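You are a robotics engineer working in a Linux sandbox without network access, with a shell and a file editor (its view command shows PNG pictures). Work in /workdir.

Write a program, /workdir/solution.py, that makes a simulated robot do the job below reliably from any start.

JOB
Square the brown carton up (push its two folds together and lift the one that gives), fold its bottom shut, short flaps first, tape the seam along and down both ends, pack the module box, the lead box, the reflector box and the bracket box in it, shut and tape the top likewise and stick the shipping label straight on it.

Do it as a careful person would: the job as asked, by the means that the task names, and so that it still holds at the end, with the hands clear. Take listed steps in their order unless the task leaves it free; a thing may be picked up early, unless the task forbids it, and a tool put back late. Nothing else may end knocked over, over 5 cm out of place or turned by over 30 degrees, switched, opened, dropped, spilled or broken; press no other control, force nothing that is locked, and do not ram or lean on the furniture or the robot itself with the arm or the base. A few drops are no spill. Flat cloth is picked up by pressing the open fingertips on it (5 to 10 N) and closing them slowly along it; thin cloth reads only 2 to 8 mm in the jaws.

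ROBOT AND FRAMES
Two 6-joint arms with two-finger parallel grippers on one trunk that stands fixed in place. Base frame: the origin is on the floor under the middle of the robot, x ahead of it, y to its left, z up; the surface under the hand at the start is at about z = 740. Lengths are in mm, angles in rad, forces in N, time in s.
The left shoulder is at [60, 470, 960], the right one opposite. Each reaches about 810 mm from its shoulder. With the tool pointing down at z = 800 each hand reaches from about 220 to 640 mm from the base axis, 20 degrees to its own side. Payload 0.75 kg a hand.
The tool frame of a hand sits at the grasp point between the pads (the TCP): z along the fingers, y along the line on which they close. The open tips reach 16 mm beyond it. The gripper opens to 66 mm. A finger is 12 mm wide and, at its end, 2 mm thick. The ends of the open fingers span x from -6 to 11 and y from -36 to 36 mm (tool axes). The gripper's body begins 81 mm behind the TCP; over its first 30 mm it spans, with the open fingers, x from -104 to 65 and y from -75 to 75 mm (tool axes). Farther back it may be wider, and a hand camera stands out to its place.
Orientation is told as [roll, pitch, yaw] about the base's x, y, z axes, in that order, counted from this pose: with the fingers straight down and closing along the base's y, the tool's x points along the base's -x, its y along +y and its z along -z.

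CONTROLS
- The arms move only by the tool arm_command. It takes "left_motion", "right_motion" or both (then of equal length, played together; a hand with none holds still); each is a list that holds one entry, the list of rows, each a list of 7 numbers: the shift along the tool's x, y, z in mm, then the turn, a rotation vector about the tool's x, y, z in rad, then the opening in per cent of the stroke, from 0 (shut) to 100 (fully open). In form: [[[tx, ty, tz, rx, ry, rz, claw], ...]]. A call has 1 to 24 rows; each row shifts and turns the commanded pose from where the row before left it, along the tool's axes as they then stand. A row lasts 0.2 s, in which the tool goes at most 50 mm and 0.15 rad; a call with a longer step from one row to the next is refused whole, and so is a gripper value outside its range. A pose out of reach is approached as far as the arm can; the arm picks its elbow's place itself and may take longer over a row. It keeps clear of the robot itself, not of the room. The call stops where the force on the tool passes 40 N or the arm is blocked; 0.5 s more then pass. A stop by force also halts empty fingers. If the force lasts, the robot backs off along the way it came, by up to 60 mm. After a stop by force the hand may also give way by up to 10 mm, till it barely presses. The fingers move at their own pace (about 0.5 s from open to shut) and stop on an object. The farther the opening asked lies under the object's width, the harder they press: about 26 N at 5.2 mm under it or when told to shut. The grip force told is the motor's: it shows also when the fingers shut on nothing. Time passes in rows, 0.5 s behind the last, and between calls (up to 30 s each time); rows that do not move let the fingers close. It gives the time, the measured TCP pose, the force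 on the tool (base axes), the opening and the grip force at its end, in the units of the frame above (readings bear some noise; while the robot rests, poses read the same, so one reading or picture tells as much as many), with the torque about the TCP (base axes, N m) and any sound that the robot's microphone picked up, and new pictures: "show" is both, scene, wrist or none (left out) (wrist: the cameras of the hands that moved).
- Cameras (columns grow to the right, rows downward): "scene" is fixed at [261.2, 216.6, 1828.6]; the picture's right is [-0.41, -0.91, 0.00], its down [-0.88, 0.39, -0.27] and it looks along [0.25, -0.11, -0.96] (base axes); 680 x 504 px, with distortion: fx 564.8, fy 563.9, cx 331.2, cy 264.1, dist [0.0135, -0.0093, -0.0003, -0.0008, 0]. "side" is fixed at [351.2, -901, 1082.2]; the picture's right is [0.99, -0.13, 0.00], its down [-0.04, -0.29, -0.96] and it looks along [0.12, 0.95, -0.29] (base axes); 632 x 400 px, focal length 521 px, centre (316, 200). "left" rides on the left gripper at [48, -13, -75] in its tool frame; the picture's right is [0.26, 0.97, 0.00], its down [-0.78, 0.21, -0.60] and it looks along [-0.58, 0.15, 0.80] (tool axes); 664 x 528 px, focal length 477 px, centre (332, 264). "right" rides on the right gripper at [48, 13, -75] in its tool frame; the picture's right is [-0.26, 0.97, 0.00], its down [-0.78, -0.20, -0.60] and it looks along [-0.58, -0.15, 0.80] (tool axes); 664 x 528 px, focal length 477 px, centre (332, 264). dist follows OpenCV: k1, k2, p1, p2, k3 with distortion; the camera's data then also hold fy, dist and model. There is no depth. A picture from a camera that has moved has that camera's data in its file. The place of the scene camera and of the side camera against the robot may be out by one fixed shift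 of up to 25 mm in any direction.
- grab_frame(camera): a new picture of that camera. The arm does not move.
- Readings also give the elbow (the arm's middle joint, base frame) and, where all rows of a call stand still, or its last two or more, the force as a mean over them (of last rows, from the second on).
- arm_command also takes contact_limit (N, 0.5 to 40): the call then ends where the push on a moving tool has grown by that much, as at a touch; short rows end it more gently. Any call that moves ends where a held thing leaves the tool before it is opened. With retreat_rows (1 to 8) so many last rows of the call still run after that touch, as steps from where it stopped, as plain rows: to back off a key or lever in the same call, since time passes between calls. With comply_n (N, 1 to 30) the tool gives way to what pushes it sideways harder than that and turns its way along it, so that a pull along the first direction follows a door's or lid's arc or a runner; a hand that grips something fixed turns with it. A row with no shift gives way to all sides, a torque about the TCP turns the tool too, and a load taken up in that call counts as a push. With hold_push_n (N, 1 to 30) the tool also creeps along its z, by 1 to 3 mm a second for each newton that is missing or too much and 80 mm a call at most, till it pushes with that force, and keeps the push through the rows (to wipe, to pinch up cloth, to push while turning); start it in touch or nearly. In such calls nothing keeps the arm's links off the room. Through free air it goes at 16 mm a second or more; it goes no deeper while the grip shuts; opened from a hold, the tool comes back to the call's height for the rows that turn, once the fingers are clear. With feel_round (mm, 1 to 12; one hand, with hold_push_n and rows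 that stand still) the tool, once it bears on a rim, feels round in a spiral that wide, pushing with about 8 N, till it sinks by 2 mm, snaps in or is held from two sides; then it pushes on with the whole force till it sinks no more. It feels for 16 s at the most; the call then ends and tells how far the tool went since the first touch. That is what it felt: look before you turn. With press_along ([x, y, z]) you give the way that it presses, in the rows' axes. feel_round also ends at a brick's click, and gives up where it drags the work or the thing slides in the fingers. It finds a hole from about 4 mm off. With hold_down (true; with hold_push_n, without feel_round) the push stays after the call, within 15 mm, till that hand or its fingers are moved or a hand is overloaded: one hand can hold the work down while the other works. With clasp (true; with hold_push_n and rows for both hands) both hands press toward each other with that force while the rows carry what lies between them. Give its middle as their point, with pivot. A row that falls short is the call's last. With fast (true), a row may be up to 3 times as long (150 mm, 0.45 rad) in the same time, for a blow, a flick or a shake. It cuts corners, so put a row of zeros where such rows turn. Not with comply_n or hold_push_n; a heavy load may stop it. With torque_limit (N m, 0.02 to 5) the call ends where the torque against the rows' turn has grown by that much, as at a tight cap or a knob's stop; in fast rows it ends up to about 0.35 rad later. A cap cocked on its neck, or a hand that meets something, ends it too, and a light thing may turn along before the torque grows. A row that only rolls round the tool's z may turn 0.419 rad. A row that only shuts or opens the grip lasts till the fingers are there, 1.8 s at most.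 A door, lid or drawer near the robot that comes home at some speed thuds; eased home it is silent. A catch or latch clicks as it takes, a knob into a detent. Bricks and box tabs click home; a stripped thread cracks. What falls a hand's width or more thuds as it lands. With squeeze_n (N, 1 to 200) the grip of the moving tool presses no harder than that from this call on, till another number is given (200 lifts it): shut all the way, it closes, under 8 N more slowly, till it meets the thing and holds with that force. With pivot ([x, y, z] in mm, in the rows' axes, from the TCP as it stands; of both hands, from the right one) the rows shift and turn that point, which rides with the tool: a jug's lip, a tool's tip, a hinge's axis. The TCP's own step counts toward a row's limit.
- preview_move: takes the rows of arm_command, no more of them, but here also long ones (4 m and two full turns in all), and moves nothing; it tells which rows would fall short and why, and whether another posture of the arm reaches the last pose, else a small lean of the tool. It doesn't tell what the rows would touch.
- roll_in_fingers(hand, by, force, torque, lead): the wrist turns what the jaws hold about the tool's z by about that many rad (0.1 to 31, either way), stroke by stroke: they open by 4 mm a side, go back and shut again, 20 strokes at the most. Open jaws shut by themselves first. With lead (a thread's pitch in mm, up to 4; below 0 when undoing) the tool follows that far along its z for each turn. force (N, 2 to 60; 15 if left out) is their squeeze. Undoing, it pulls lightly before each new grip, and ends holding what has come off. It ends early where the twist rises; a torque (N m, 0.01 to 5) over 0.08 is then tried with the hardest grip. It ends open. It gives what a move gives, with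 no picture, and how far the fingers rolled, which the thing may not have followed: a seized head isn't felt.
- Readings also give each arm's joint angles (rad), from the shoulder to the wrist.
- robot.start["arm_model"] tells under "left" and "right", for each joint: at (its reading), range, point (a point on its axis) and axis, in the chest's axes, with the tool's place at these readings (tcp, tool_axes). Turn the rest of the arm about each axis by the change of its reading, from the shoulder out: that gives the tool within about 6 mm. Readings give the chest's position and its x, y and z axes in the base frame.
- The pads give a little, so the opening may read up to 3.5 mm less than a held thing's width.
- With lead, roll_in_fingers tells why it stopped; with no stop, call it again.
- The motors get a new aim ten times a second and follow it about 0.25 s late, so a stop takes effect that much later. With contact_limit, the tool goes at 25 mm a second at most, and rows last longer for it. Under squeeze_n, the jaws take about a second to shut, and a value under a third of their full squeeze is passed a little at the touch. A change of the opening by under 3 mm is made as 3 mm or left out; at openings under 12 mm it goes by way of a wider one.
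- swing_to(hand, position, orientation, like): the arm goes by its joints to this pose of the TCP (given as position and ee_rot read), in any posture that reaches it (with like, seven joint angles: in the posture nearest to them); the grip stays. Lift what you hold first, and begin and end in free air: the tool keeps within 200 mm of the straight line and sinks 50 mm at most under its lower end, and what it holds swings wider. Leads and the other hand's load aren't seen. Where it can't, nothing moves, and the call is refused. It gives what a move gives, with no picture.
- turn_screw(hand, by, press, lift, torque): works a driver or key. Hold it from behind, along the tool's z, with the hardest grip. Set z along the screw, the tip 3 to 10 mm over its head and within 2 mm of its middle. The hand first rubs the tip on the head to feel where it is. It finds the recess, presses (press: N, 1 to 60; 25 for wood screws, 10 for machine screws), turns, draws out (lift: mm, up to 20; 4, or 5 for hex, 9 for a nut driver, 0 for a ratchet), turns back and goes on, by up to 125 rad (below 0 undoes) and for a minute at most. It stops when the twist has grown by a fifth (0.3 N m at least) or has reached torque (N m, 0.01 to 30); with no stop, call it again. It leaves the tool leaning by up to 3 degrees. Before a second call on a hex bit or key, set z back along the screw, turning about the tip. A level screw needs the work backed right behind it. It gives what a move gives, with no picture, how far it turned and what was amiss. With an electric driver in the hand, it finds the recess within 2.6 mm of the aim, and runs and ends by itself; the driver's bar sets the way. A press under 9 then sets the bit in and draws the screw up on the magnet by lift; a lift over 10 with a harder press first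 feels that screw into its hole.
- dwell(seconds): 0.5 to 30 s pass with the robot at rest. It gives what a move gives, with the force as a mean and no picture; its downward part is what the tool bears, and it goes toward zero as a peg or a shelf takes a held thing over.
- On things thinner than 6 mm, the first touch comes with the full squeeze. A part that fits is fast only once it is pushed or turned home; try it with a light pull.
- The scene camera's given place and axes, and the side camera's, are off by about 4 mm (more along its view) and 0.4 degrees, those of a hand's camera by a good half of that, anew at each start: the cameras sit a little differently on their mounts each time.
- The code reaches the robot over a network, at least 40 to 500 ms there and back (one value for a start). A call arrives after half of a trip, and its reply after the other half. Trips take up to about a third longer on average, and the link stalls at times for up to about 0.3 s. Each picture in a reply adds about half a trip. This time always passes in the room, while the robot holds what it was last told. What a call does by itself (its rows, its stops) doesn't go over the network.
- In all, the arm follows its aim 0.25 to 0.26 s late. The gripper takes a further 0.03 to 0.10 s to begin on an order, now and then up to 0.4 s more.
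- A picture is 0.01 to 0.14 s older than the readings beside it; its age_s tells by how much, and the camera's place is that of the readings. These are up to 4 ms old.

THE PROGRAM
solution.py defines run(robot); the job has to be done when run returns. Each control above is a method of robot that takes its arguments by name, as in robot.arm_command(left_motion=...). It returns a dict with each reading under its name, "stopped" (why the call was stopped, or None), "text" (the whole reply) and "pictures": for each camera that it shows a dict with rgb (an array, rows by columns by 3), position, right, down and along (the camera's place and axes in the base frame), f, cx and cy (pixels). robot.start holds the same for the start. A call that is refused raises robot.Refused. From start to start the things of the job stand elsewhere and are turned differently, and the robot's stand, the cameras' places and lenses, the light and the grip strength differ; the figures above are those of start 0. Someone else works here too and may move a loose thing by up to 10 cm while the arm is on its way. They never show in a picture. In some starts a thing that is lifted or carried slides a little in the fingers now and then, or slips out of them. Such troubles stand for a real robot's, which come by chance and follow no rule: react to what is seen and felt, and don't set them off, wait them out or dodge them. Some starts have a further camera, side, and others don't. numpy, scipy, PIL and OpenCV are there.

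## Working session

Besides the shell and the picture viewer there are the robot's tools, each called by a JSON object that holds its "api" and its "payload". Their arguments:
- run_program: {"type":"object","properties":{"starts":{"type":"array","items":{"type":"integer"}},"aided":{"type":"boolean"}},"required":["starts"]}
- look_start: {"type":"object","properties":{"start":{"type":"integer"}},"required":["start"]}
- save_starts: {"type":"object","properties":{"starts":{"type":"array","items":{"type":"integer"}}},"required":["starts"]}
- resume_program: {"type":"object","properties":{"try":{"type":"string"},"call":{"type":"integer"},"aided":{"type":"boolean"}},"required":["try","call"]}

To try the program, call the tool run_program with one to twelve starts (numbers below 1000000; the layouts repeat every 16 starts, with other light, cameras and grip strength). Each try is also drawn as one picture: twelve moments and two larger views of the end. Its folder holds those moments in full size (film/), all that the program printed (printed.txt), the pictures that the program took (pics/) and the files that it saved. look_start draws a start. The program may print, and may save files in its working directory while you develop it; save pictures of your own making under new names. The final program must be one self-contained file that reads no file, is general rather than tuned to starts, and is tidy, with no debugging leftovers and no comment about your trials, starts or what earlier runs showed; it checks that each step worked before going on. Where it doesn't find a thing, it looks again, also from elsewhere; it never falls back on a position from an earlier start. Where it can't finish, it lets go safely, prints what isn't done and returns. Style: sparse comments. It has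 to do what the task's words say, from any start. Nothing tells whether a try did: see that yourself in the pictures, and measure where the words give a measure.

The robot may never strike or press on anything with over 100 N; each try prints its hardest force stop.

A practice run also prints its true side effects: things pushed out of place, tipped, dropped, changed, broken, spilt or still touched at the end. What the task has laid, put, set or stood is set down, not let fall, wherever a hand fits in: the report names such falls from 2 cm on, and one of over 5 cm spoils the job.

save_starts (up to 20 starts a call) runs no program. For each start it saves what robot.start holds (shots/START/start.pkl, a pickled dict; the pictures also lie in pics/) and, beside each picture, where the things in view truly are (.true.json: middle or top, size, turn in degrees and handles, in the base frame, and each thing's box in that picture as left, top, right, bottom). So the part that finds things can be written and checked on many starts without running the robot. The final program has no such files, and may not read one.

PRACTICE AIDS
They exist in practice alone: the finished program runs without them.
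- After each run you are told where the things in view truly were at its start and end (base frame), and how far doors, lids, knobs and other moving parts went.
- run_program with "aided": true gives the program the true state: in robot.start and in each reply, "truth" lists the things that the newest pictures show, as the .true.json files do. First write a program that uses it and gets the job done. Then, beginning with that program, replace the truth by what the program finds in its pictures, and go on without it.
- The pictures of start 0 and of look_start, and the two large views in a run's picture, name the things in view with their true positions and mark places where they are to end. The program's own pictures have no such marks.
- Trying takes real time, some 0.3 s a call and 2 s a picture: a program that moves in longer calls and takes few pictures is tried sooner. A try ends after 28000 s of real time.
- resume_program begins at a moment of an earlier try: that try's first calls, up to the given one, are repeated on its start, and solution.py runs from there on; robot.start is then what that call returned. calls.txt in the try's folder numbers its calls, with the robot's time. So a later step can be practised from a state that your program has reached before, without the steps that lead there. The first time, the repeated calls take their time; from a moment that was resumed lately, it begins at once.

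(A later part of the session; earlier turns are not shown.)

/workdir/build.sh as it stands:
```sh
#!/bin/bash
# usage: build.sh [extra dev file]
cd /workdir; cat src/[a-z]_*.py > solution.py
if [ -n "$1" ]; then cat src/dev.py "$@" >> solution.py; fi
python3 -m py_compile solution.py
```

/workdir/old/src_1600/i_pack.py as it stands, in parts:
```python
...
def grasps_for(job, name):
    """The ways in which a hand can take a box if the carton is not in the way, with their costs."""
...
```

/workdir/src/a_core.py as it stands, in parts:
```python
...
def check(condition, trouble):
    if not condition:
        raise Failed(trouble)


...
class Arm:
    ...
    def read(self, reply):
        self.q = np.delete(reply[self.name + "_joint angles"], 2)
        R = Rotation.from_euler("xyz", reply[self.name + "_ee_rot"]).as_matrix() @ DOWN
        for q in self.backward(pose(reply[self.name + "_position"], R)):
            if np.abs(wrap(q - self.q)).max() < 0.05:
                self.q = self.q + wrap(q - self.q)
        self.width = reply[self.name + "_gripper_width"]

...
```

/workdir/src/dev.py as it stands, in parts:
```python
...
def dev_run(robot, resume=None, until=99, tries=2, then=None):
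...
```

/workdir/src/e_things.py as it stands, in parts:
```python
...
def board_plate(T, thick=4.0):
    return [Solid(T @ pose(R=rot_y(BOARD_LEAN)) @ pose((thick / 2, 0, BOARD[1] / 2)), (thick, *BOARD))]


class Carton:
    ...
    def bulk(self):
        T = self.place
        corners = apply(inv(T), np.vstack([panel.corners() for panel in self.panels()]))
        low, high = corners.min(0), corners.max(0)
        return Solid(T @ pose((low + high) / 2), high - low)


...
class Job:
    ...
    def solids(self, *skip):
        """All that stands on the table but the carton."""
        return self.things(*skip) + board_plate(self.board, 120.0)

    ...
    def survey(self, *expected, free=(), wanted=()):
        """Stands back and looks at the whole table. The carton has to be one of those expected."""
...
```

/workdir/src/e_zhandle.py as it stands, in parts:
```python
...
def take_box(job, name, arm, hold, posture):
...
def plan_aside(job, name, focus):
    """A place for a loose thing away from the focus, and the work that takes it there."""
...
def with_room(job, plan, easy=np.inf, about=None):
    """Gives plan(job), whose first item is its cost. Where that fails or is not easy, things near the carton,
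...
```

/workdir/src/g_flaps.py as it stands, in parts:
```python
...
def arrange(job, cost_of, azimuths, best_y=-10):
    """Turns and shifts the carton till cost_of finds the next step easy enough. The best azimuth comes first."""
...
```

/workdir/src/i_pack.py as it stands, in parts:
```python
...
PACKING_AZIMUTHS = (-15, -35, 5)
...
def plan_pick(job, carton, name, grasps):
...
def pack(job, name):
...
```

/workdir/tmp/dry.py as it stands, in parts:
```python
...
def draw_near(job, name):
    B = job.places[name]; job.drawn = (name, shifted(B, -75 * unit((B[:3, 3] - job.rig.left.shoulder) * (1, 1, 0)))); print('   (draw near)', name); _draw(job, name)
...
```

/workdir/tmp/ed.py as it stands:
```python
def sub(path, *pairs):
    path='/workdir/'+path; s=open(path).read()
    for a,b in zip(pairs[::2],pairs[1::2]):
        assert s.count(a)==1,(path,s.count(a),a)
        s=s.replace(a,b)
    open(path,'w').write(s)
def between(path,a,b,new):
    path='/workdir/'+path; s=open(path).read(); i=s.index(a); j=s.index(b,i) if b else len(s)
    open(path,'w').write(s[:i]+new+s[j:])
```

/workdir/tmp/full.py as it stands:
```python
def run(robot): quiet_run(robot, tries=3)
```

```bash
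cd /workdir && python3 - <<'E'
exec(open('tmp/ed.py').read())
between('src/i_pack.py','def pick(job, name):','def pack(job','''def easiest(grasps, name):
    check(grasps, f"no hand can take the {name}")
    return min(cost for cost, _ in grasps), grasps


def fetch(job, name):
    """Takes a box that lies where the carton has to stand and sets it down at the side."""
    arrange(job, lambda carton: easiest(grasps_for(job, name, job.solids(name) + [carton.bulk()]), name)[0] / 2,
            PACKING_AZIMUTHS, -np.copysign(70, job.places[name][1, 3]))
    plan_aside(job, name, [job.carton.bulk()])[1]()
    job.survey(free=("long",), wanted=[name])


def pick(job, name):
    def plan(job):
        return easiest(grasps_for(job, name, job.solids(name)), name)

    def prepare():
        _, grasps = with_room(job, plan, 1.5, name)
        arrange(job, lambda carton: plan_pick(job, carton, name, grasps)[0] / 2, PACKING_AZIMUTHS, 35 * grasps[0][1][0].side)

    for _ in range(3):
        if not grasps_for(job, name, board_plate(job.board, 120.0)):
            draw_near(job, name)
    try:
        prepare()
    except Failed:
        fetch(job, name)
        prepare()
    _, grasp = plan_pick(job, job.carton, name, plan(job)[1])
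    take_box(job, name, *grasp)
    return grasp[0]


''')
E
time python3 tmp/dry.py 8 | cut -c1-200
cat > tmp/r.py <<'E'
def run(robot):
    job = dev_run(robot, '078_start2/ck_06_fold_long_flaps.pkl', until=7, tries=2)
E
./build.sh tmp/r.py
```

```text
  2 open_flat 1.7s 48 calls [468. -60.] az -6 lying th 45 short 0 long 0
  3 stand_up 0.3s 14 calls [ 420. -100.] az -91 177 th 57 short 0 long 0
  4 make_square 0.3s 15 calls [ 400. -100.] az 69 177 th 90 short 0 long 0
  5 fold_short_flaps 1.7s 30 calls [391. -10.] az -55 177 th 90 short 88 long 0
  6 fold_long_flaps 2.0s 35 calls [391. -34.] az -28 177 th 90 short 88 long 52
  7 tape_seam 1.1s 71 calls [391. -34.] az -28 177 th 90 short 88 long 90
  8 turn_over 1.1s 38 calls [391. -34.] az -10 103 th 90 short 0 long 0
  9 spread_flaps 0.3s 18 calls [391. -34.] az -10 103 th 90 short 0 long -50
  10 pack 0.4s 17 calls [391. -34.] az -10 103 th 90 short 0 long -50
  11 shove_module 1.0s 26 calls [391.  14.] az -35 103 th 90 short 0 long -50
   (aside) lead box [418. 400.  91.]
  12 pack 3.3s 66 calls [391.  38.] az -15 103 th 90 short 0 long -50
  13 pack 0.3s 20 calls [391.  38.] az -15 103 th 90 short 0 long -50
  14 pack 0.4s 21 calls [391.  38.] az -15 103 th 90 short 0 long -50
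  15 fold_short_flaps 1.4s 38 calls [391. -10.] az -55 103 th 90 short 88 long -50
  16 fold_long_flaps 4.0s 35 calls [391. -10.] az -36 103 th 90 short 88 long 52
  17 tape_seam 1.2s 70 calls [391. -10.] az -36 103 th 90 short 88 long 90
  18 stick_label 0.7s 45 calls [391. -10.] az -36 103 th 90 short 88 long 90
  19 return_gun 0.0s 0 calls [391. -10.] az -36 103 th 90 short 88 long 90
8 ok 609 calls [391. -10.] az -36 103 th 90 short 88 long 90 {'mod': array([ 0., 44.]), 'lea': array([  0., -36.]), 'ref': array([  0., -30.]), 'bra': array([  0., -30.])}
real	0m21.545s
user	0m21.417s
sys	0m0.331s
```

{"api": "resume_program", "payload": {"try": "078_start2", "call": 223, "aided": true}}

```text
start 2: the program ran to its end; ended at 818 s after 79 calls; force stops 0; side effects: none; picture: runs/093_start2/film.png
truly, at the start (base frame, mm): brown carton middle [434.0, 128.0, 742.0], turned -108.0 degrees; module box middle [379.0, 539.0, 758.0], turned 88.0 degrees; brown carton inside top [391.0, 142.0, 818.0], turned -108.0 degrees; lead box middle [351.0, 355.0, 755.0], turned -70.0 degrees; reflector box middle [652.0, 462.0, 751.0], turned 18.0 degrees; bracket box middle [300.0, -324.0, 756.0], turned 22.0 degrees; shipping label middle [594.0, 327.0, 815.0], turned -119.0 degrees; brown carton back bottom flap middle [304.0, 12.0, 751.0], turned to 0.0 degrees (shut 90.0, open 0.0); brown carton right bottom flap middle [297.0, -23.0, 744.0], turned to -0.0 degrees (shut 90.0, open 0.0); brown carton back wall middle [388.0, -15.0, 751.0], turned to 178.0 degrees (shut 90.0, open 0.0); brown carton front bottom flap middle [349.0, 155.0, 742.0], turned to 0.0 degrees (shut 90.0, open 0.0); brown carton left bottom flap middle [364.0,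 187.0, 748.0], turned to 0.0 degrees (shut 90.0, open 0.0); brown carton back top flap middle [473.0, -42.0, 751.0], turned to 0.0 degrees (shut 90.0, open 0.0); brown carton left wall middle [445.0, 162.0, 748.0], turned to 2.0 degrees (shut 90.0, open 0.0); brown carton front top flap middle [519.0, 101.0, 742.0], turned to 0.0 degrees (shut 90.0, open 0.0); brown carton left top flap middle [525.0, 136.0, 748.0], turned to 0.0 degrees (shut 90.0, open 0.0)
truly, at the end (base frame, mm): brown carton middle [339.0, -79.0, 866.0], turned -30.0 degrees; module box middle [379.0, 539.0, 758.0], turned 88.0 degrees; brown carton inside top [377.0, -12.0, 911.0], turned -30.0 degrees; lead box middle [351.0, 355.0, 755.0], turned -70.0 degrees; reflector box middle [652.0, 462.0, 751.0], turned 18.0 degrees; bracket box middle [300.0, -324.0, 756.0], turned 22.0 degrees; shipping label middle [594.0, 327.0, 815.0], turned -119.0 degrees; brown carton left wall middle [283.0, 43.0, 866.0], turned to 88.0 degrees (shut 90.0, open 0.0); brown carton right wall middle [476.0, -70.0, 866.0], turned to 88.0 degrees (shut 90.0, open 0.0); brown carton left bottom flap middle [315.0, 23.0, 913.0], turned to 90.0 degrees (shut 90.0, open 0.0); brown carton right bottom flap middle [444.0, -50.0, 913.0], turned to 90.0 degrees (shut 90.0, open 0.0); red tape gun middle [536.0, -207.0, 769.0], turned 1.0 degrees; brown carton front bottom flap middle [358.0, -46.0, 917.0], turned to 90.3 degrees (shut 90.0, open 0.0); brown carton back bottom flap middle [401.0, 18.0, 917.0], turned to 90.3 degrees (shut 90.0, open 0.0); brown carton left top flap middle [283.0, 43.0, 782.0], turned to -0.3 degrees (shut 90.0, open 0.0); brown carton right top flap middle [476.0, -70.0, 782.0],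 turned to -0.0 degrees (shut 90.0, open 0.0)
truly, parts that move: brown carton back bottom flap turns from 90 (shut) to 0 (open) degrees: 0 at the start, 0 to 90.3 on the way, 90.3 at the end; brown carton right bottom flap turns from 90 (shut) to 0 (open) degrees: -0 at the start, -0 to 90.3 on the way, 90 at the end; brown carton back wall turns from 90 (shut) to 0 (open) degrees: 178 at the start, 91.9 to 178 on the way, 92 at the end; brown carton front bottom flap turns from 90 (shut) to 0 (open) degrees: 0 at the start, 0 to 90.3 on the way, 90.3 at the end; brown carton left bottom flap turns from 90 (shut) to 0 (open) degrees: 0 at the start, 0 to 90.3 on the way, 90 at the end; brown carton back top flap turns from 90 (shut) to 0 (open) degrees: 0 at the start, -0.7 to 0.5 on the way, 0.5 at the end; brown carton left wall turns from 90 (shut) to 0 (open) degrees: 2 at the start, 2 to 88.1 on the way, 88 at the end; brown carton front top flap turns from 90 (shut) to 0 (open) degrees: 0 at the start, 0 to 0 on the way, 0 at the end
  survey [230] [385. -16.] az -31 177 th 90 short 88 long 70 | true [([338.0, -79.0, 866.0], -30.0, 90)]
  glance [235] | true [379. -14. 866.] az -30 axis [   0    0 -100] th 88 bb=53 fb=53 lb=88 rb=88
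  glance [248] | true [379. -14. 866.] az -30 axis [   0    0 -100] th 88 bb=53 fb=53 lb=88 rb=88
   #254 arm_command: heard: rip, rip
   #256 arm_command: heard: rip, rip, rip
   #267 arm_command: heard: rip, rip, rip
   #269 arm_command: heard: rip, rip
   #271 arm_command: heard: snap
  survey [290] [384. -15.] az -31 177 th 90 short 88 long 80 | true [([339.0, -79.0, 866.0], -30.0, 90)] tape gun [ 539.6 -205.4    0. ]
== ck_07_tape_seam: call 302 t 818 cpu 2
```

```bash
cd /workdir && ./build.sh tmp/full.py
```

```text
(no output)
```

{"api": "run_program", "payload": {"starts": [0,3,4,5,6,7,8,10,11,13,14,15], "aided": true}}

```text
start 0: the program ran to its end; ended at 876 s after 314 calls; force stops 0; side effects: wp gun is still touched; picture: runs/094_start0/film.png
truly, at the start (base frame, mm): module box middle [348.0, 312.0, 758.0], turned -66.0 degrees; brown carton inside top [374.0, 66.0, 818.0], turned -65.0 degrees; lead box middle [496.0, 306.0, 755.0], turned 88.0 degrees; reflector box middle [594.0, 490.0, 751.0], turned -179.0 degrees; bracket box middle [415.0, -430.0, 756.0], turned 11.0 degrees; shipping label middle [661.0, 228.0, 815.0], turned -91.0 degrees; brown carton front bottom flap middle [334.0, 47.0, 742.0], turned to 0.0 degrees (shut 90.0, open 0.0); brown carton left bottom flap middle [322.0, 80.0, 748.0], turned to 0.0 degrees (shut 90.0, open 0.0); brown carton back bottom flap middle [398.0, -89.0, 751.0], turned to 0.0 degrees (shut 90.0, open 0.0); brown carton right bottom flap middle [416.0, -119.0, 744.0], turned to -0.0 degrees (shut 90.0, open 0.0); brown carton left wall middle [399.0, 116.0, 748.0], turned to 2.0 degrees (shut 90.0, open 0.0); brown carton back wall middle [478.0, -51.0, 751.0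], turned to 178.0 degrees (shut 90.0, open 0.0); brown carton left top flap middle [476.0, 153.0, 748.0], turned to 0.0 degrees (shut 90.0, open 0.0); brown carton front top flap middle [494.0, 123.0, 742.0], turned to 0.0 degrees (shut 90.0, open 0.0); brown carton back top flap middle [558.0, -13.0, 751.0], turned to 0.0 degrees (shut 90.0, open 0.0); red tape gun middle [470.0, -245.0, 769.0], turned 14.0 degrees
truly, at the end (base frame, mm): brown carton middle [354.0, -76.0, 866.0], turned -30.0 degrees; module box middle [389.0, 525.0, 758.0], turned 24.0 degrees; brown carton inside top [392.0, -9.0, 911.0], turned -30.0 degrees; lead box middle [496.0, 306.0, 755.0], turned 88.0 degrees; reflector box middle [594.0, 490.0, 751.0], turned -179.0 degrees; bracket box middle [415.0, -430.0, 756.0], turned 11.0 degrees; shipping label middle [661.0, 228.0, 815.0], turned -91.0 degrees; red tape gun middle [251.0, 71.0, 1212.0], turned 2.0 degrees; brown carton back bottom flap middle [416.0, 22.0, 917.0], turned to 90.3 degrees (shut 90.0, open 0.0); brown carton back wall middle [435.0, 55.0, 866.0], turned to 92.2 degrees (shut 90.0, open 0.0); brown carton right bottom flap middle [459.0, -46.0, 913.0], turned to 90.0 degrees (shut 90.0, open 0.0); brown carton left bottom flap middle [330.0, 25.0, 913.0], turned to 90.0 degrees (shut 90.0, open 0.0); brown carton front bottom flap middle [373.0, -42.0, 917.0], turned to 90.3 degrees (shut 90.0, open 0.0); brown carton right wall middle [492.0, -66.0, 866.0], turned to 87.8 degrees (shut 90.0, open 0.0); brown carton left wall middle [298.0, 45.0, 866.0], turned to 87.8 degrees (shut 90.0, open 0.0); brown carton back top flap middle [435.0, 55.0, 778.0], turned to 0.6 degrees (shut 90.0, open 0.0)
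truly, parts that move: brown carton front bottom flap turns from 90 (shut) to 0 (open) degrees: 0 at the start, -0.3 to 90.3 on the way, 90.3 at the end; brown carton left bottom flap turns from 90 (shut) to 0 (open) degrees: 0 at the start, 0 to 140.8 on the way, 90 at the end; brown carton back bottom flap turns from 90 (shut) to 0 (open) degrees: 0 at the start, -7.3 to 90.3 on the way, 90.3 at the end; brown carton right bottom flap turns from 90 (shut) to 0 (open) degrees: -0 at the start, -0 to 140.6 on the way, 90 at the end; brown carton left wall turns from 90 (shut) to 0 (open) degrees: 2 at the start, 2 to 114.1 on the way, 87.8 at the end; brown carton back wall turns from 90 (shut) to 0 (open) degrees: 178 at the start, 65.9 to 178 on the way, 92.2 at the end; brown carton left top flap turns from 90 (shut) to 0 (open) degrees: 0 at the start, -0.1 to 0 on the way, -0.1 at the end; brown carton front top flap turns from 90 (shut) to 0 (open) degrees: 0 at the start, 0 to 2.7 on the way, 2.7 at the end
   #161 arm_command: stopped in row 14 (right hand): the held thing left the tool; the commanded pose is now the measured one | STOPPED stopped in row 14 (right hand): th
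make square: stopped in row 14 (right hand): the held thing left the tool; the commanded pose is now the measured one
tape seam: the right arm finds no free way
tape seam: the right arm finds no free way
tape seam: the right arm finds no free way
GAVE UP Failed('the right arm finds no free way') ['tape_seam:2337', 'put_back:1183', 'go:1197', 'travel:640', 'check:22']
end [314] | true [395. -10. 866.] az -30 axis [   0    0 -100] th 88 bb=90 fb=90 lb=90 rb=90

start 3: the program ran to its end; ended at 1963 s after 837 calls; force stops 0; side effects: none; picture: runs/094_start3/film.png
truly, at the start (base frame, mm): module box middle [260.0, 458.0, 758.0], turned 68.0 degrees; brown carton inside top [347.0, 130.0, 818.0], turned -110.0 degrees; lead box middle [380.0, 381.0, 755.0], turned -32.0 degrees; reflector box middle [375.0, 489.0, 751.0], turned -90.0 degrees; bracket box middle [369.0, -328.0, 756.0], turned 10.0 degrees; shipping label middle [555.0, 377.0, 815.0], turned -107.0 degrees; brown carton back bottom flap middle [255.0, 4.0, 751.0], turned to 0.0 degrees (shut 90.0, open 0.0); brown carton back wall middle [339.0, -26.0, 751.0], turned to 178.0 degrees (shut 90.0, open 0.0); brown carton right bottom flap middle [247.0, -31.0, 744.0], turned to -0.0 degrees (shut 90.0, open 0.0); brown carton right wall middle [327.0, -59.0, 744.0], turned to 2.0 degrees (shut 90.0, open 0.0); brown carton front bottom flap middle [306.0, 145.0, 742.0], turned to 0.0 degrees (shut 90.0, open 0.0); brown carton left bottom flap middle [321.0, 177.0, 748.0], turned to 0.0 degrees (shut 90.0, open 0.0); brown carton back top flap middle [423.0, -56.0, 751.0], turned to 0.0 degrees (shut 90.0, open 0.0); brown carton left wall middle [401.0, 148.0, 748.0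], turned to 2.0 degrees (shut 90.0, open 0.0); brown carton front top flap middle [473.0, 85.0, 742.0], turned to 0.0 degrees (shut 90.0, open 0.0); brown carton left top flap middle [481.0, 120.0, 748.0], turned to 0.0 degrees (shut 90.0, open 0.0)
truly, at the end (base frame, mm): brown carton middle [354.0, 3.0, 792.0], turned 131.0 degrees; module box middle [446.0, 83.0, 765.0], turned 131.0 degrees; brown carton inside top [412.0, 53.0, 748.0], turned 131.0 degrees; lead box middle [384.0, 34.0, 758.0], turned -139.0 degrees; reflector box middle [391.0, 39.0, 784.0], turned -139.0 degrees; bracket box middle [387.0, 32.0, 811.0], turned -139.0 degrees; shipping label middle [435.0, 75.0, 845.0], turned -139.0 degrees
truly, parts that move: brown carton back bottom flap turns from 90 (shut) to 0 (open) degrees: 0 at the start, -6.9 to 90.4 on the way, 90 at the end; brown carton back wall turns from 90 (shut) to 0 (open) degrees: 178 at the start, 62.9 to 178 on the way, 90.1 at the end; brown carton right bottom flap turns from 90 (shut) to 0 (open) degrees: -0 at the start, -0 to 140.6 on the way, 89.7 at the end; brown carton right wall turns from 90 (shut) to 0 (open) degrees: 2 at the start, 2 to 117.1 on the way, 89.9 at the end; brown carton front bottom flap turns from 90 (shut) to 0 (open) degrees: 0 at the start, -0.1 to 90.4 on the way, 90.1 at the end; brown carton left bottom flap turns from 90 (shut) to 0 (open) degrees: 0 at the start, 0 to 140.9 on the way, 89.7 at the end; brown carton back top flap turns from 90 (shut) to 0 (open) degrees: 0 at the start, -97.8 to 90.6 on the way, 90.2 at the end; brown carton left wall turns from 90 (shut) to 0 (open) degrees: 2 at the start, 2 to 117.1 on the way, 89.9 at the end

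start 4: the program ran to its end; ended at 1023 s after 415 calls; force stops 0; side effects: none; picture: runs/094_start4/film.png
truly, at the start (base frame, mm): brown carton middle [475.0, 105.0, 742.0], turned -90.0 degrees; module box middle [410.0, 472.0, 758.0], turned 82.0 degrees; brown carton inside top [430.0, 105.0, 818.0], turned -90.0 degrees; lead box middle [669.0, 140.0, 755.0], turned 77.0 degrees; reflector box middle [529.0, 462.0, 751.0], turned 18.0 degrees; bracket box middle [380.0, -439.0, 756.0], turned 107.0 degrees; shipping label middle [605.0, 320.0, 815.0], turned -90.0 degrees; brown carton back bottom flap middle [386.0, -45.0, 751.0], turned to 0.0 degrees (shut 90.0, open 0.0); brown carton back wall middle [475.0, -45.0, 751.0], turned to 178.0 degrees (shut 90.0, open 0.0); brown carton front bottom flap middle [386.0, 105.0, 742.0], turned to 0.0 degrees (shut 90.0, open 0.0); brown carton left bottom flap middle [390.0, 140.0, 748.0], turned to 0.0 degrees (shut 90.0, open 0.0); brown carton left wall middle [475.0, 140.0, 748.0], turned to 2.0 degrees (shut 90.0, open 0.0); brown carton back top flap middle [564.0, -45.0, 751.0], turned to 0.0 degrees (shut 90.0, open 0.0); brown carton front top flap middle [564.0, 105.0, 742.0], turned to 0.0 degrees (shut 90.0, open 0.0); brown carton left top flap middle [560.0, 140.0, 748.0], turned to 0.0 degrees (shut 90.0, open 0.0); red tape gun middle [504.0, -260.0, 769.0], turned 0.0 degrees
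truly, at the end (base frame, mm): brown carton middle [352.0, -102.0, 866.0], turned -30.0 degrees; module box middle [410.0, 472.0, 758.0], turned 82.0 degrees; brown carton inside top [391.0, -36.0, 911.0], turned -30.0 degrees; lead box middle [669.0, 140.0, 755.0], turned 77.0 degrees; reflector box middle [529.0, 462.0, 751.0], turned 18.0 degrees; bracket box middle [380.0, -439.0, 756.0], turned 107.0 degrees; shipping label middle [605.0, 320.0, 815.0], turned -90.0 degrees
truly, parts that move: brown carton back bottom flap turns from 90 (shut) to 0 (open) degrees: 0 at the start, -7.6 to 90.3 on the way, 90.3 at the end; brown carton back wall turns from 90 (shut) to 0 (open) degrees: 178 at the start, 64.1 to 178 on the way, 92 at the end; brown carton front bottom flap turns from 90 (shut) to 0 (open) degrees: 0 at the start, -0.2 to 90.3 on the way, 90.3 at the end; brown carton left bottom flap turns from 90 (shut) to 0 (open) degrees: 0 at the start, 0 to 142.1 on the way, 90 at the end; brown carton left wall turns from 90 (shut) to 0 (open) degrees: 2 at the start, 2 to 115.9 on the way, 88 at the end; brown carton back top flap turns from 90 (shut) to 0 (open) degrees: 0 at the start, -1.7 to 0.6 on the way, -0.3 at the end; brown carton front top flap turns from 90 (shut) to 0 (open) degrees: 0 at the start, 0 to 3.8 on the way, 1.7 at the end; brown carton left top flap turns from 90 (shut) to 0 (open) degrees: 0 at the start, 0 to 0 on the way, 0 at the end
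tape seam: the tape does not run along the seam and down both ends
tape seam: the tape does not run along the seam and down both ends
tape seam: the tape does not run along the seam and down both ends
GAVE UP Failed('the tape does not run along the seam and down both ends') ['tape_seam:2347', 'check:22']
end [415] | true [([352.0, -102.0, 866.0], -30.0, 90)]

start 5: the program ran to its end; ended at 358 s after 205 calls; force stops 0; side effects: none; picture: runs/094_start5/film.png
truly, at the start (base frame, mm): brown carton middle [397.0, 156.0, 742.0], turned -86.0 degrees; module box middle [350.0, 440.0, 758.0], turned -79.0 degrees; brown carton inside top [352.0, 153.0, 818.0], turned -86.0 degrees; lead box middle [591.0, 152.0, 755.0], turned 21.0 degrees; reflector box middle [460.0, 347.0, 751.0], turned 139.0 degrees; bracket box middle [334.0, -355.0, 756.0], turned 131.0 degrees; shipping label middle [569.0, 412.0, 815.0], turned -98.0 degrees; brown carton back bottom flap middle [318.0, 1.0, 751.0], turned to 0.0 degrees (shut 90.0, open 0.0); brown carton back wall middle [407.0, 7.0, 751.0], turned to 178.0 degrees (shut 90.0, open 0.0); brown carton right bottom flap middle [324.0, -34.0, 744.0], turned to -0.0 degrees (shut 90.0, open 0.0); brown carton right wall middle [409.0, -28.0, 744.0], turned to 2.0 degrees (shut 90.0, open 0.0); brown carton back top flap middle [495.0, 13.0, 751.0], turned to 0.0 degrees (shut 90.0, open 0.0); brown carton left bottom flap middle [310.0, 186.0, 748.0], turned to 0.0 degrees (shut 90.0, open 0.0); brown carton left wall middle [395.0, 191.0, 748.0], turned to 2.0 degrees (shut 90.0, open 0.0); red tape gun middle [492.0, -162.0, 769.0], turned 10.0 degrees; brown carton front bottom flap middle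 [308.0, 151.0, 742.0], turned to 0.0 degrees (shut 90.0, open 0.0)
truly, at the end (base frame, mm): brown carton middle [474.0, 173.0, 742.0], turned -90.0 degrees; module box middle [350.0, 440.0, 758.0], turned -79.0 degrees; brown carton inside top [429.0, 173.0, 819.0], turned -90.0 degrees; lead box middle [422.0, 605.0, 755.0], turned -25.0 degrees; reflector box middle [460.0, 347.0, 751.0], turned 139.0 degrees; bracket box middle [334.0, -355.0, 756.0], turned 131.0 degrees; shipping label middle [569.0, 412.0, 815.0], turned -98.0 degrees; brown carton right bottom flap middle [390.0, -12.0, 753.0], turned to 1.3 degrees (shut 90.0, open 0.0); brown carton back bottom flap middle [386.0, 24.0, 767.0], turned to -1.3 degrees (shut 90.0, open 0.0); brown carton right wall middle [475.0, -12.0, 752.0], turned to 7.7 degrees (shut 90.0, open 0.0); brown carton left bottom flap middle [388.0, 208.0, 755.0], turned to 0.5 degrees (shut 90.0, open 0.0); brown carton back wall middle [475.0, 25.0, 766.0], turned to 172.3 degrees (shut 90.0, open 0.0); brown carton front bottom flap middle [385.0, 172.0, 742.0], turned to -0.1 degrees (shut 90.0, open 0.0); red tape gun middle [492.0, -162.0, 769.0], turned 10.0 degrees; brown carton right top flap middle [560.0, -11.0, 752.0], turned to -0.0 degrees (shut 90.0, open 0.0); brown carton left wall middle [473.0, 209.0, 756.0], turned to 7.7 degrees (shut 90.0, open 0.0)
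truly, parts that move: brown carton back bottom flap turns from 90 (shut) to 0 (open) degrees: 0 at the start, -1.5 to 0 on the way, -1.3 at the end; brown carton back wall turns from 90 (shut) to 0 (open) degrees: 178 at the start, 156.3 to 178 on the way, 172.3 at the end; brown carton right bottom flap turns from 90 (shut) to 0 (open) degrees: -0 at the start, -0 to 2.8 on the way, 1.3 at the end; brown carton right wall turns from 90 (shut) to 0 (open) degrees: 2 at the start, 2 to 23.7 on the way, 7.7 at the end; brown carton back top flap turns from 90 (shut) to 0 (open) degrees: 0 at the start, 0 to 0 on the way, 0 at the end; brown carton left bottom flap turns from 90 (shut) to 0 (open) degrees: 0 at the start, 0 to 0.6 on the way, 0.5 at the end; brown carton left wall turns from 90 (shut) to 0 (open) degrees: 2 at the start, 2 to 23.7 on the way, 7.7 at the end; brown carton front bottom flap turns from 90 (shut) to 0 (open) degrees: 0 at the start, -1 to 0.1 on the way, -0.1 at the end
open flat: the fold has not given
open flat: the fold has not given
open flat: the fold has not given
GAVE UP Failed('the fold has not given') ['open_flat:1740', 'lift_fold:1727']
end [203] | true [474.  99. 754.] az -90 axis [100   1   0] th 8

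start 6: the program ran to its end; ended at 1076 s after 412 calls; force stops 0; side effects: none; picture: runs/094_start6/film.png
truly, at the start (base frame, mm): brown carton middle [312.0, 40.0, 742.0], turned -87.0 degrees; module box middle [263.0, 326.0, 758.0], turned -69.0 degrees; brown carton inside top [267.0, 38.0, 818.0], turned -87.0 degrees; lead box middle [422.0, 255.0, 755.0], turned 1.0 degrees; reflector box middle [386.0, 406.0, 751.0], turned -109.0 degrees; bracket box middle [359.0, -483.0, 756.0], turned 117.0 degrees; shipping label middle [520.0, 287.0, 815.0], turned -82.0 degrees; brown carton back wall middle [320.0, -110.0, 751.0], turned to 178.0 degrees (shut 90.0, open 0.0); brown carton back top flap middle [409.0, -105.0, 751.0], turned to 0.0 degrees (shut 90.0, open 0.0); brown carton front top flap middle [401.0, 45.0, 742.0], turned to 0.0 degrees (shut 90.0, open 0.0); brown carton left wall middle [310.0, 75.0, 748.0], turned to 2.0 degrees (shut 90.0, open 0.0); brown carton left top flap middle [395.0, 80.0, 748.0], turned to 0.0 degrees (shut 90.0, open 0.0); brown carton back bottom flap middle [232.0, -115.0, 751.0], turned to 0.0 degrees (shut 90.0, open 0.0); brown carton front bottom flap middle [223.0, 35.0, 742.0], turned to 0.0 degrees (shut 90.0, open 0.0); brown carton left bottom flap middle [225.0, 70.0, 748.0], turned to 0.0 degrees (shut 90.0, open 0.0); label feeder middle [546.0, 290.0, 777.0], turned -82.0 degrees
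truly, at the end (base frame, mm): brown carton middle [344.0, -75.0, 866.0], turned -30.0 degrees; module box middle [263.0, 326.0, 758.0], turned -69.0 degrees; brown carton inside top [382.0, -9.0, 911.0], turned -30.0 degrees; lead box middle [422.0, 255.0, 755.0], turned 1.0 degrees; reflector box middle [386.0, 406.0, 751.0], turned -109.0 degrees; bracket box middle [359.0, -483.0, 756.0], turned 117.0 degrees; shipping label middle [520.0, 287.0, 815.0], turned -82.0 degrees; sensor housing middle [375.0, 900.0, 751.0], turned -80.0 degrees
truly, parts that move: brown carton back wall turns from 90 (shut) to 0 (open) degrees: 178 at the start, 65.8 to 178 on the way, 92.5 at the end; brown carton back top flap turns from 90 (shut) to 0 (open) degrees: 0 at the start, -1.5 to 2.3 on the way, -0.1 at the end; brown carton front top flap turns from 90 (shut) to 0 (open) degrees: 0 at the start, -0.5 to 3.8 on the way, 1.6 at the end; brown carton left wall turns from 90 (shut) to 0 (open) degrees: 2 at the start, 2 to 114.2 on the way, 87.5 at the end; brown carton left top flap turns from 90 (shut) to 0 (open) degrees: 0 at the start, 0 to 0 on the way, 0 at the end; brown carton back bottom flap turns from 90 (shut) to 0 (open) degrees: 0 at the start, -7.9 to 90.3 on the way, 90.3 at the end; brown carton front bottom flap turns from 90 (shut) to 0 (open) degrees: 0 at the start, -0.4 to 90.3 on the way, 90.2 at the end; brown carton left bottom flap turns from 90 (shut) to 0 (open) degrees: 0 at the start, 0 to 141.6 on the way, 90 at the end
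tape seam: the tape does not run along the seam and down both ends
tape seam: the tape does not run along the seam and down both ends
tape seam: the tape does not run along the seam and down both ends
GAVE UP Failed('the tape does not run along the seam and down both ends') ['tape_seam:2347', 'check:22']
end [412] | true [([344.0, -75.0, 866.0], -30.0, 90)]

start 7: the program ran to its end; ended at 1610 s after 608 calls; force stops 3, the hardest at 40 N; side effects: none; picture: runs/094_start7/film.png
truly, at the start (base frame, mm): module box middle [347.0, 305.0, 758.0], turned -90.0 degrees; brown carton inside top [347.0, -2.0, 818.0], turned -75.0 degrees; lead box middle [455.0, 212.0, 755.0], turned -175.0 degrees; reflector box middle [412.0, 448.0, 751.0], turned 27.0 degrees; bracket box middle [306.0, -480.0, 756.0], turned -87.0 degrees; shipping label middle [574.0, 325.0, 815.0], turned -119.0 degrees; label feeder middle [596.0, 312.0, 777.0], turned -119.0 degrees; brown carton front bottom flap middle [304.0, -14.0, 742.0], turned to 0.0 degrees (shut 90.0, open 0.0); brown carton back bottom flap middle [344.0, -158.0, 751.0], turned to 0.0 degrees (shut 90.0, open 0.0); brown carton left bottom flap middle [298.0, 21.0, 748.0], turned to 0.0 degrees (shut 90.0, open 0.0); brown carton left top flap middle [462.0, 66.0, 748.0], turned to 0.0 degrees (shut 90.0, open 0.0); brown carton right bottom flap middle [357.0, -191.0, 744.0], turned to -0.0 degrees (shut 90.0, open 0.0); brown carton back wall middle [429.0, -135.0, 751.0], turned to 178.0 degrees (shut 90.0, open 0.0); brown carton left wall middle [380.0, 44.0, 748.0], turned to 2.0 degrees (shut 90.0, open 0.0); brown carton front top flap middle [475.0, 33.0, 742.0], turned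 to 0.0 degrees (shut 90.0, open 0.0); brown carton back top flap middle [515.0, -111.0, 751.0], turned to 0.0 degrees (shut 90.0, open 0.0)
truly, at the end (base frame, mm): brown carton middle [348.0, -72.0, 792.0], turned 148.0 degrees; module box middle [406.0, 34.0, 765.0], turned -30.0 degrees; lead box middle [366.0, -34.0, 758.0], turned 58.0 degrees; reflector box middle [370.0, -30.0, 784.0], turned 59.0 degrees; bracket box middle [369.0, -31.0, 811.0], turned -121.0 degrees; shipping label middle [574.0, 325.0, 815.0], turned -119.0 degrees; brown carton front top flap middle [331.0, -100.0, 863.0], turned to -57.9 degrees (shut 90.0, open 0.0); brown carton left top flap middle [449.0, -46.0, 844.0], turned to 82.5 degrees (shut 90.0, open 0.0); brown carton front bottom flap middle [369.0, -40.0, 742.0], turned to 90.0 degrees (shut 90.0, open 0.0); brown carton left wall middle [481.0, -65.0, 792.0], turned to 87.6 degrees (shut 90.0, open 0.0); brown carton right top flap middle [325.0, 35.0, 844.0], turned to 82.4 degrees (shut 90.0, open 0.0); red tape gun middle [502.0, -296.0, 769.0], turned -8.0 degrees; brown carton left bottom flap middle [448.0, -46.0, 745.0], turned to 89.7 degrees (shut 90.0, open 0.0); brown carton right wall middle [292.0, 54.0, 792.0], turned to 87.6 degrees (shut 90.0, open 0.0); brown carton back wall middle [425.0, 61.0, 792.0], turned to 92.4 degrees (shut 90.0, open 0.0); brown carton back top flap middle [442.0, 88.0, 864.0], turned to -55.9 degrees (shut 90.0, open 0.0)
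truly, parts that move: brown carton front bottom flap turns from 90 (shut) to 0 (open) degrees: 0 at the start, -0.1 to 90.3 on the way, 90 at the end; brown carton back bottom flap turns from 90 (shut) to 0 (open) degrees: 0 at the start, -6.7 to 90.3 on the way, 90 at the end; brown carton left bottom flap turns from 90 (shut) to 0 (open) degrees: 0 at the start, 0 to 140.4 on the way, 89.7 at the end; brown carton left top flap turns from 90 (shut) to 0 (open) degrees: 0 at the start, 0 to 136.6 on the way, 82.5 at the end; brown carton right bottom flap turns from 90 (shut) to 0 (open) degrees: -0 at the start, -0 to 140.2 on the way, 89.7 at the end; brown carton back wall turns from 90 (shut) to 0 (open) degrees: 178 at the start, 66 to 178 on the way, 92.4 at the end; brown carton left wall turns from 90 (shut) to 0 (open) degrees: 2 at the start, 2 to 114 on the way, 87.6 at the end; brown carton front top flap turns from 90 (shut) to 0 (open) degrees: 0 at the start, -100.3 to 3.6 on the way, -57.9 at the end
   #159 arm_command: stopped in row 15 (right hand): the held thing left the tool; the commanded pose is now the measured one | STOPPED stopped in row 15 (right hand): th
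make square: stopped in row 15 (right hand): the held thing left the tool; the commanded pose is now the measured one
   #591 swing_to: stopped (right hand): the force on the tool passed its limit at 40 N (the readings are from after the stop); the commanded pose is now the measured one 
fold long flaps: stopped (right hand): the force on the tool passed its limit at 40 N (the readings are from after the stop); the commanded pose is now the measured one
fold long flaps: stopped (right hand): the force on the tool passed its limit at 40 N (the readings are from after the stop); the commanded pose is now the measured one
   #605 swing_to: stopped (right hand): the force on the tool passed its limit at 40 N (the readings are from after the stop); the commanded pose is now the measured one 
fold long flaps: stopped (right hand): the force on the tool passed its limit at 40 N (the readings are from after the stop); the commanded pose is now the measured one
GAVE UP Failed('stopped (right hand): the force on the tool passed its limit at 40 N (the readings are from after the stop); the commanded pose is now the measured one') 
end [608] | true [386.  -6. 792.] az -32 axis [  0   0 100] th 88 bt=-56 fb=90 ft=-58 lb=90 lt=82 rb=90 rt=82

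start 8: the program ran to its end; ended at 272 s after 178 calls; force stops 1, the hardest at 48 N; side effects: none; picture: runs/094_start8/film.png
truly, at the start (base frame, mm): brown carton middle [475.0, -45.0, 742.0], turned -90.0 degrees; module box middle [356.0, 291.0, 758.0], turned 65.0 degrees; brown carton inside top [430.0, -45.0, 818.0], turned -90.0 degrees; lead box middle [506.0, 115.0, 755.0], turned 91.0 degrees; reflector box middle [483.0, 235.0, 751.0], turned -49.0 degrees; bracket box middle [482.0, -531.0, 756.0], turned 168.0 degrees; shipping label middle [605.0, 170.0, 815.0], turned -90.0 degrees; brown carton back bottom flap middle [386.0, -195.0, 751.0], turned to 0.0 degrees (shut 90.0, open 0.0); brown carton front bottom flap middle [386.0, -45.0, 742.0], turned to 0.0 degrees (shut 90.0, open 0.0); brown carton left bottom flap middle [390.0, -10.0, 748.0], turned to 0.0 degrees (shut 90.0, open 0.0); brown carton back wall middle [475.0, -195.0, 751.0], turned to 178.0 degrees (shut 90.0, open 0.0); brown carton left wall middle [475.0, -10.0, 748.0], turned to 2.0 degrees (shut 90.0, open 0.0); brown carton back top flap middle [564.0, -195.0, 751.0], turned to 0.0 degrees (shut 90.0, open 0.0); brown carton front top flap middle [564.0, -45.0, 742.0], turned to 0.0 degrees (shut 90.0, open 0.0); brown carton left top flap middle [560.0, -10.0, 748.0], turned to 0.0 degrees (shut 90.0, open 0.0); label feeder middle [631.0, 170.0, 777.0], turned -90.0 degrees
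truly, at the end (base frame, mm): brown carton middle [475.0, -60.0, 742.0], turned -91.0 degrees; module box middle [356.0, 291.0, 758.0], turned 65.0 degrees; brown carton inside top [430.0, -59.0, 819.0], turned -91.0 degrees; lead box middle [506.0, 115.0, 755.0], turned 91.0 degrees; reflector box middle [483.0, 235.0, 751.0], turned -49.0 degrees; bracket box middle [482.0, -531.0, 756.0], turned 168.0 degrees; shipping label middle [605.0, 170.0, 815.0], turned -90.0 degrees; brown carton right bottom flap middle [388.0, -243.0, 752.0], turned to 1.3 degrees (shut 90.0, open 0.0); brown carton back bottom flap middle [384.0, -207.0, 765.0], turned to -1.3 degrees (shut 90.0, open 0.0); brown carton right wall middle [473.0, -245.0, 751.0], turned to 6.9 degrees (shut 90.0, open 0.0); brown carton left bottom flap middle [390.0, -23.0, 755.0], turned to -1.1 degrees (shut 90.0, open 0.0); brown carton front bottom flap middle [386.0, -59.0, 742.0], turned to -0.1 degrees (shut 90.0, open 0.0); brown carton back wall middle [473.0, -209.0, 764.0], turned to 173.1 degrees (shut 90.0, open 0.0); red tape gun middle [504.0, -409.0, 769.0], turned 0.0 degrees; brown carton right top flap middle [558.0, -245.0, 751.0], turned to 0.5 degrees (shut 90.0, open 0.0); brown carton left wall middle [475.0, -24.0, 755.0], turned to 6.9 degrees (shut 90.0, open 0.0)
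truly, parts that move: brown carton back bottom flap turns from 90 (shut) to 0 (open) degrees: 0 at the start, -1.5 to 0 on the way, -1.3 at the end; brown carton front bottom flap turns from 90 (shut) to 0 (open) degrees: 0 at the start, -1.2 to 0.1 on the way, -0.1 at the end; brown carton left bottom flap turns from 90 (shut) to 0 (open) degrees: 0 at the start, -1.1 to 0.5 on the way, -1.1 at the end; brown carton back wall turns from 90 (shut) to 0 (open) degrees: 178 at the start, 156.5 to 178 on the way, 173.1 at the end; brown carton left wall turns from 90 (shut) to 0 (open) degrees: 2 at the start, 2 to 23.5 on the way, 6.9 at the end; brown carton back top flap turns from 90 (shut) to 0 (open) degrees: 0 at the start, 0 to 0 on the way, 0 at the end; brown carton front top flap turns from 90 (shut) to 0 (open) degrees: 0 at the start, 0 to 0.6 on the way, 0.5 at the end; brown carton left top flap turns from 90 (shut) to 0 (open) degrees: 0 at the start, 0 to 0 on the way, 0 at the end
open flat: the fold has not given
   #136 arm_command: stopped in row 11 (right hand): the force on the tool passed its limit at 48 N (the readings are from after the stop); the commanded pose is now the 
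open flat: stopped in row 11 (right hand): the force on the tool passed its limit at 48 N (the readings are from after the stop); the commanded pose is now the measured o
open flat: the fold has not given
GAVE UP Failed('the fold has not given') ['open_flat:1740', 'lift_fold:1727']
end [178] | true [ 474. -134.  753.] az 89 axis [100  -1   0] th 7

start 10: the program ran to its end; ended at 101 s after 65 calls; force stops 0; side effects: none; picture: runs/094_start10/film.png
truly, at the start (base frame, mm): brown carton middle [440.0, -4.0, 742.0], turned -77.0 degrees; module box middle [535.0, 323.0, 758.0], turned 170.0 degrees; brown carton inside top [397.0, -14.0, 818.0], turned -77.0 degrees; lead box middle [294.0, 340.0, 755.0], turned 82.0 degrees; reflector box middle [410.0, 229.0, 751.0], turned -180.0 degrees; bracket box middle [412.0, -549.0, 756.0], turned 47.0 degrees; shipping label middle [583.0, 154.0, 815.0], turned -86.0 degrees; brown carton back bottom flap middle [387.0, -170.0, 751.0], turned to 0.0 degrees (shut 90.0, open 0.0); brown carton front bottom flap middle [353.0, -24.0, 742.0], turned to 0.0 degrees (shut 90.0, open 0.0); brown carton right bottom flap middle [399.0, -204.0, 744.0], turned to -0.0 degrees (shut 90.0, open 0.0); brown carton left bottom flap middle [349.0, 11.0, 748.0], turned to 0.0 degrees (shut 90.0, open 0.0); brown carton back wall middle [474.0, -151.0, 751.0], turned to 178.0 degrees (shut 90.0, open 0.0); brown carton right wall middle [481.0, -185.0, 744.0], turned to 2.0 degrees (shut 90.0, open 0.0); brown carton left wall middle [432.0, 30.0, 748.0], turned to 2.0 degrees (shut 90.0, open 0.0); brown carton back top flap middle [560.0, -131.0, 751.0], turned to 0.0 degrees (shut 90.0, open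 0.0); brown carton front top flap middle [527.0, 15.0, 742.0], turned to 0.0 degrees (shut 90.0, open 0.0)
truly, at the end (base frame, mm): brown carton middle [440.0, -4.0, 742.0], turned -77.0 degrees; module box middle [535.0, 323.0, 758.0], turned 170.0 degrees; brown carton inside top [397.0, -14.0, 818.0], turned -77.0 degrees; lead box middle [294.0, 340.0, 755.0], turned 82.0 degrees; reflector box middle [410.0, 229.0, 751.0], turned -180.0 degrees; bracket box middle [412.0, -549.0, 756.0], turned 47.0 degrees; shipping label middle [583.0, 154.0, 815.0], turned -86.0 degrees; sensor housing middle [425.0, 800.0, 751.0], turned -80.0 degrees; sensor housing middle [365.0, 875.0, 751.0], turned -96.0 degrees
truly, parts that move: brown carton back bottom flap turns from 90 (shut) to 0 (open) degrees: 0 at the start, 0 to 0 on the way, 0 at the end; brown carton front bottom flap turns from 90 (shut) to 0 (open) degrees: 0 at the start, 0 to 0 on the way, 0 at the end; brown carton right bottom flap turns from 90 (shut) to 0 (open) degrees: -0 at the start, -0 to -0 on the way, -0 at the end; brown carton left bottom flap turns from 90 (shut) to 0 (open) degrees: 0 at the start, 0 to 0 on the way, 0 at the end; brown carton back wall turns from 90 (shut) to 0 (open) degrees: 178 at the start, 178 to 178 on the way, 178 at the end; brown carton right wall turns from 90 (shut) to 0 (open) degrees: 2 at the start, 2 to 2 on the way, 2 at the end; brown carton left wall turns from 90 (shut) to 0 (open) degrees: 2 at the start, 2 to 2 on the way, 2 at the end; brown carton back top flap turns from 90 (shut) to 0 (open) degrees: 0 at the start, 0 to 0 on the way, 0 at the end
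open flat: the left hand finds no way to get there
open flat: the left hand finds no way to get there
open flat: the left hand finds no way to get there
GAVE UP Failed('the left hand finds no way to get there') ['open_flat:1739', 'slide_flat:1647', 'with_room:1510', 'cheapest:529', 'cheapest:522', 'trial:1501', 'plan_flat
end [65] | true [([440.0, -4.0, 742.0], -77.0, 0)]

start 11: the program ran to its end; ended at 1040 s after 416 calls; force stops 0; side effects: none; picture: runs/094_start11/film.png
truly, at the start (base frame, mm): brown carton middle [425.0, 55.0, 742.0], turned -90.0 degrees; module box middle [315.0, 315.0, 758.0], turned -88.0 degrees; brown carton inside top [380.0, 55.0, 818.0], turned -90.0 degrees; lead box middle [408.0, 321.0, 755.0], turned 24.0 degrees; reflector box middle [430.0, 435.0, 751.0], turned -18.0 degrees; bracket box middle [387.0, -498.0, 756.0], turned 164.0 degrees; shipping label middle [555.0, 270.0, 815.0], turned -90.0 degrees; brown carton left bottom flap middle [340.0, 90.0, 748.0], turned to 0.0 degrees (shut 90.0, open 0.0); brown carton back bottom flap middle [336.0, -95.0, 751.0], turned to 0.0 degrees (shut 90.0, open 0.0); label feeder middle [581.0, 270.0, 777.0], turned -90.0 degrees; brown carton left wall middle [425.0, 90.0, 748.0], turned to 2.0 degrees (shut 90.0, open 0.0); brown carton right bottom flap middle [340.0, -130.0, 744.0], turned to -0.0 degrees (shut 90.0, open 0.0); brown carton front bottom flap middle [336.0, 55.0, 742.0], turned to 0.0 degrees (shut 90.0, open 0.0); brown carton back wall middle [425.0, -95.0, 751.0], turned to 178.0 degrees (shut 90.0, open 0.0); brown carton left top flap middle [510.0, 90.0, 748.0], turned to 0.0 degrees (shut 90.0, open 0.0); brown carton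 right wall middle [425.0, -130.0, 744.0], turned to 2.0 degrees (shut 90.0, open 0.0)
truly, at the end (base frame, mm): brown carton middle [345.0, -78.0, 866.0], turned -30.0 degrees; module box middle [315.0, 315.0, 758.0], turned -88.0 degrees; brown carton inside top [383.0, -12.0, 911.0], turned -30.0 degrees; lead box middle [408.0, 321.0, 755.0], turned 24.0 degrees; reflector box middle [430.0, 435.0, 751.0], turned -18.0 degrees; bracket box middle [387.0, -498.0, 756.0], turned 164.0 degrees; shipping label middle [555.0, 270.0, 815.0], turned -90.0 degrees
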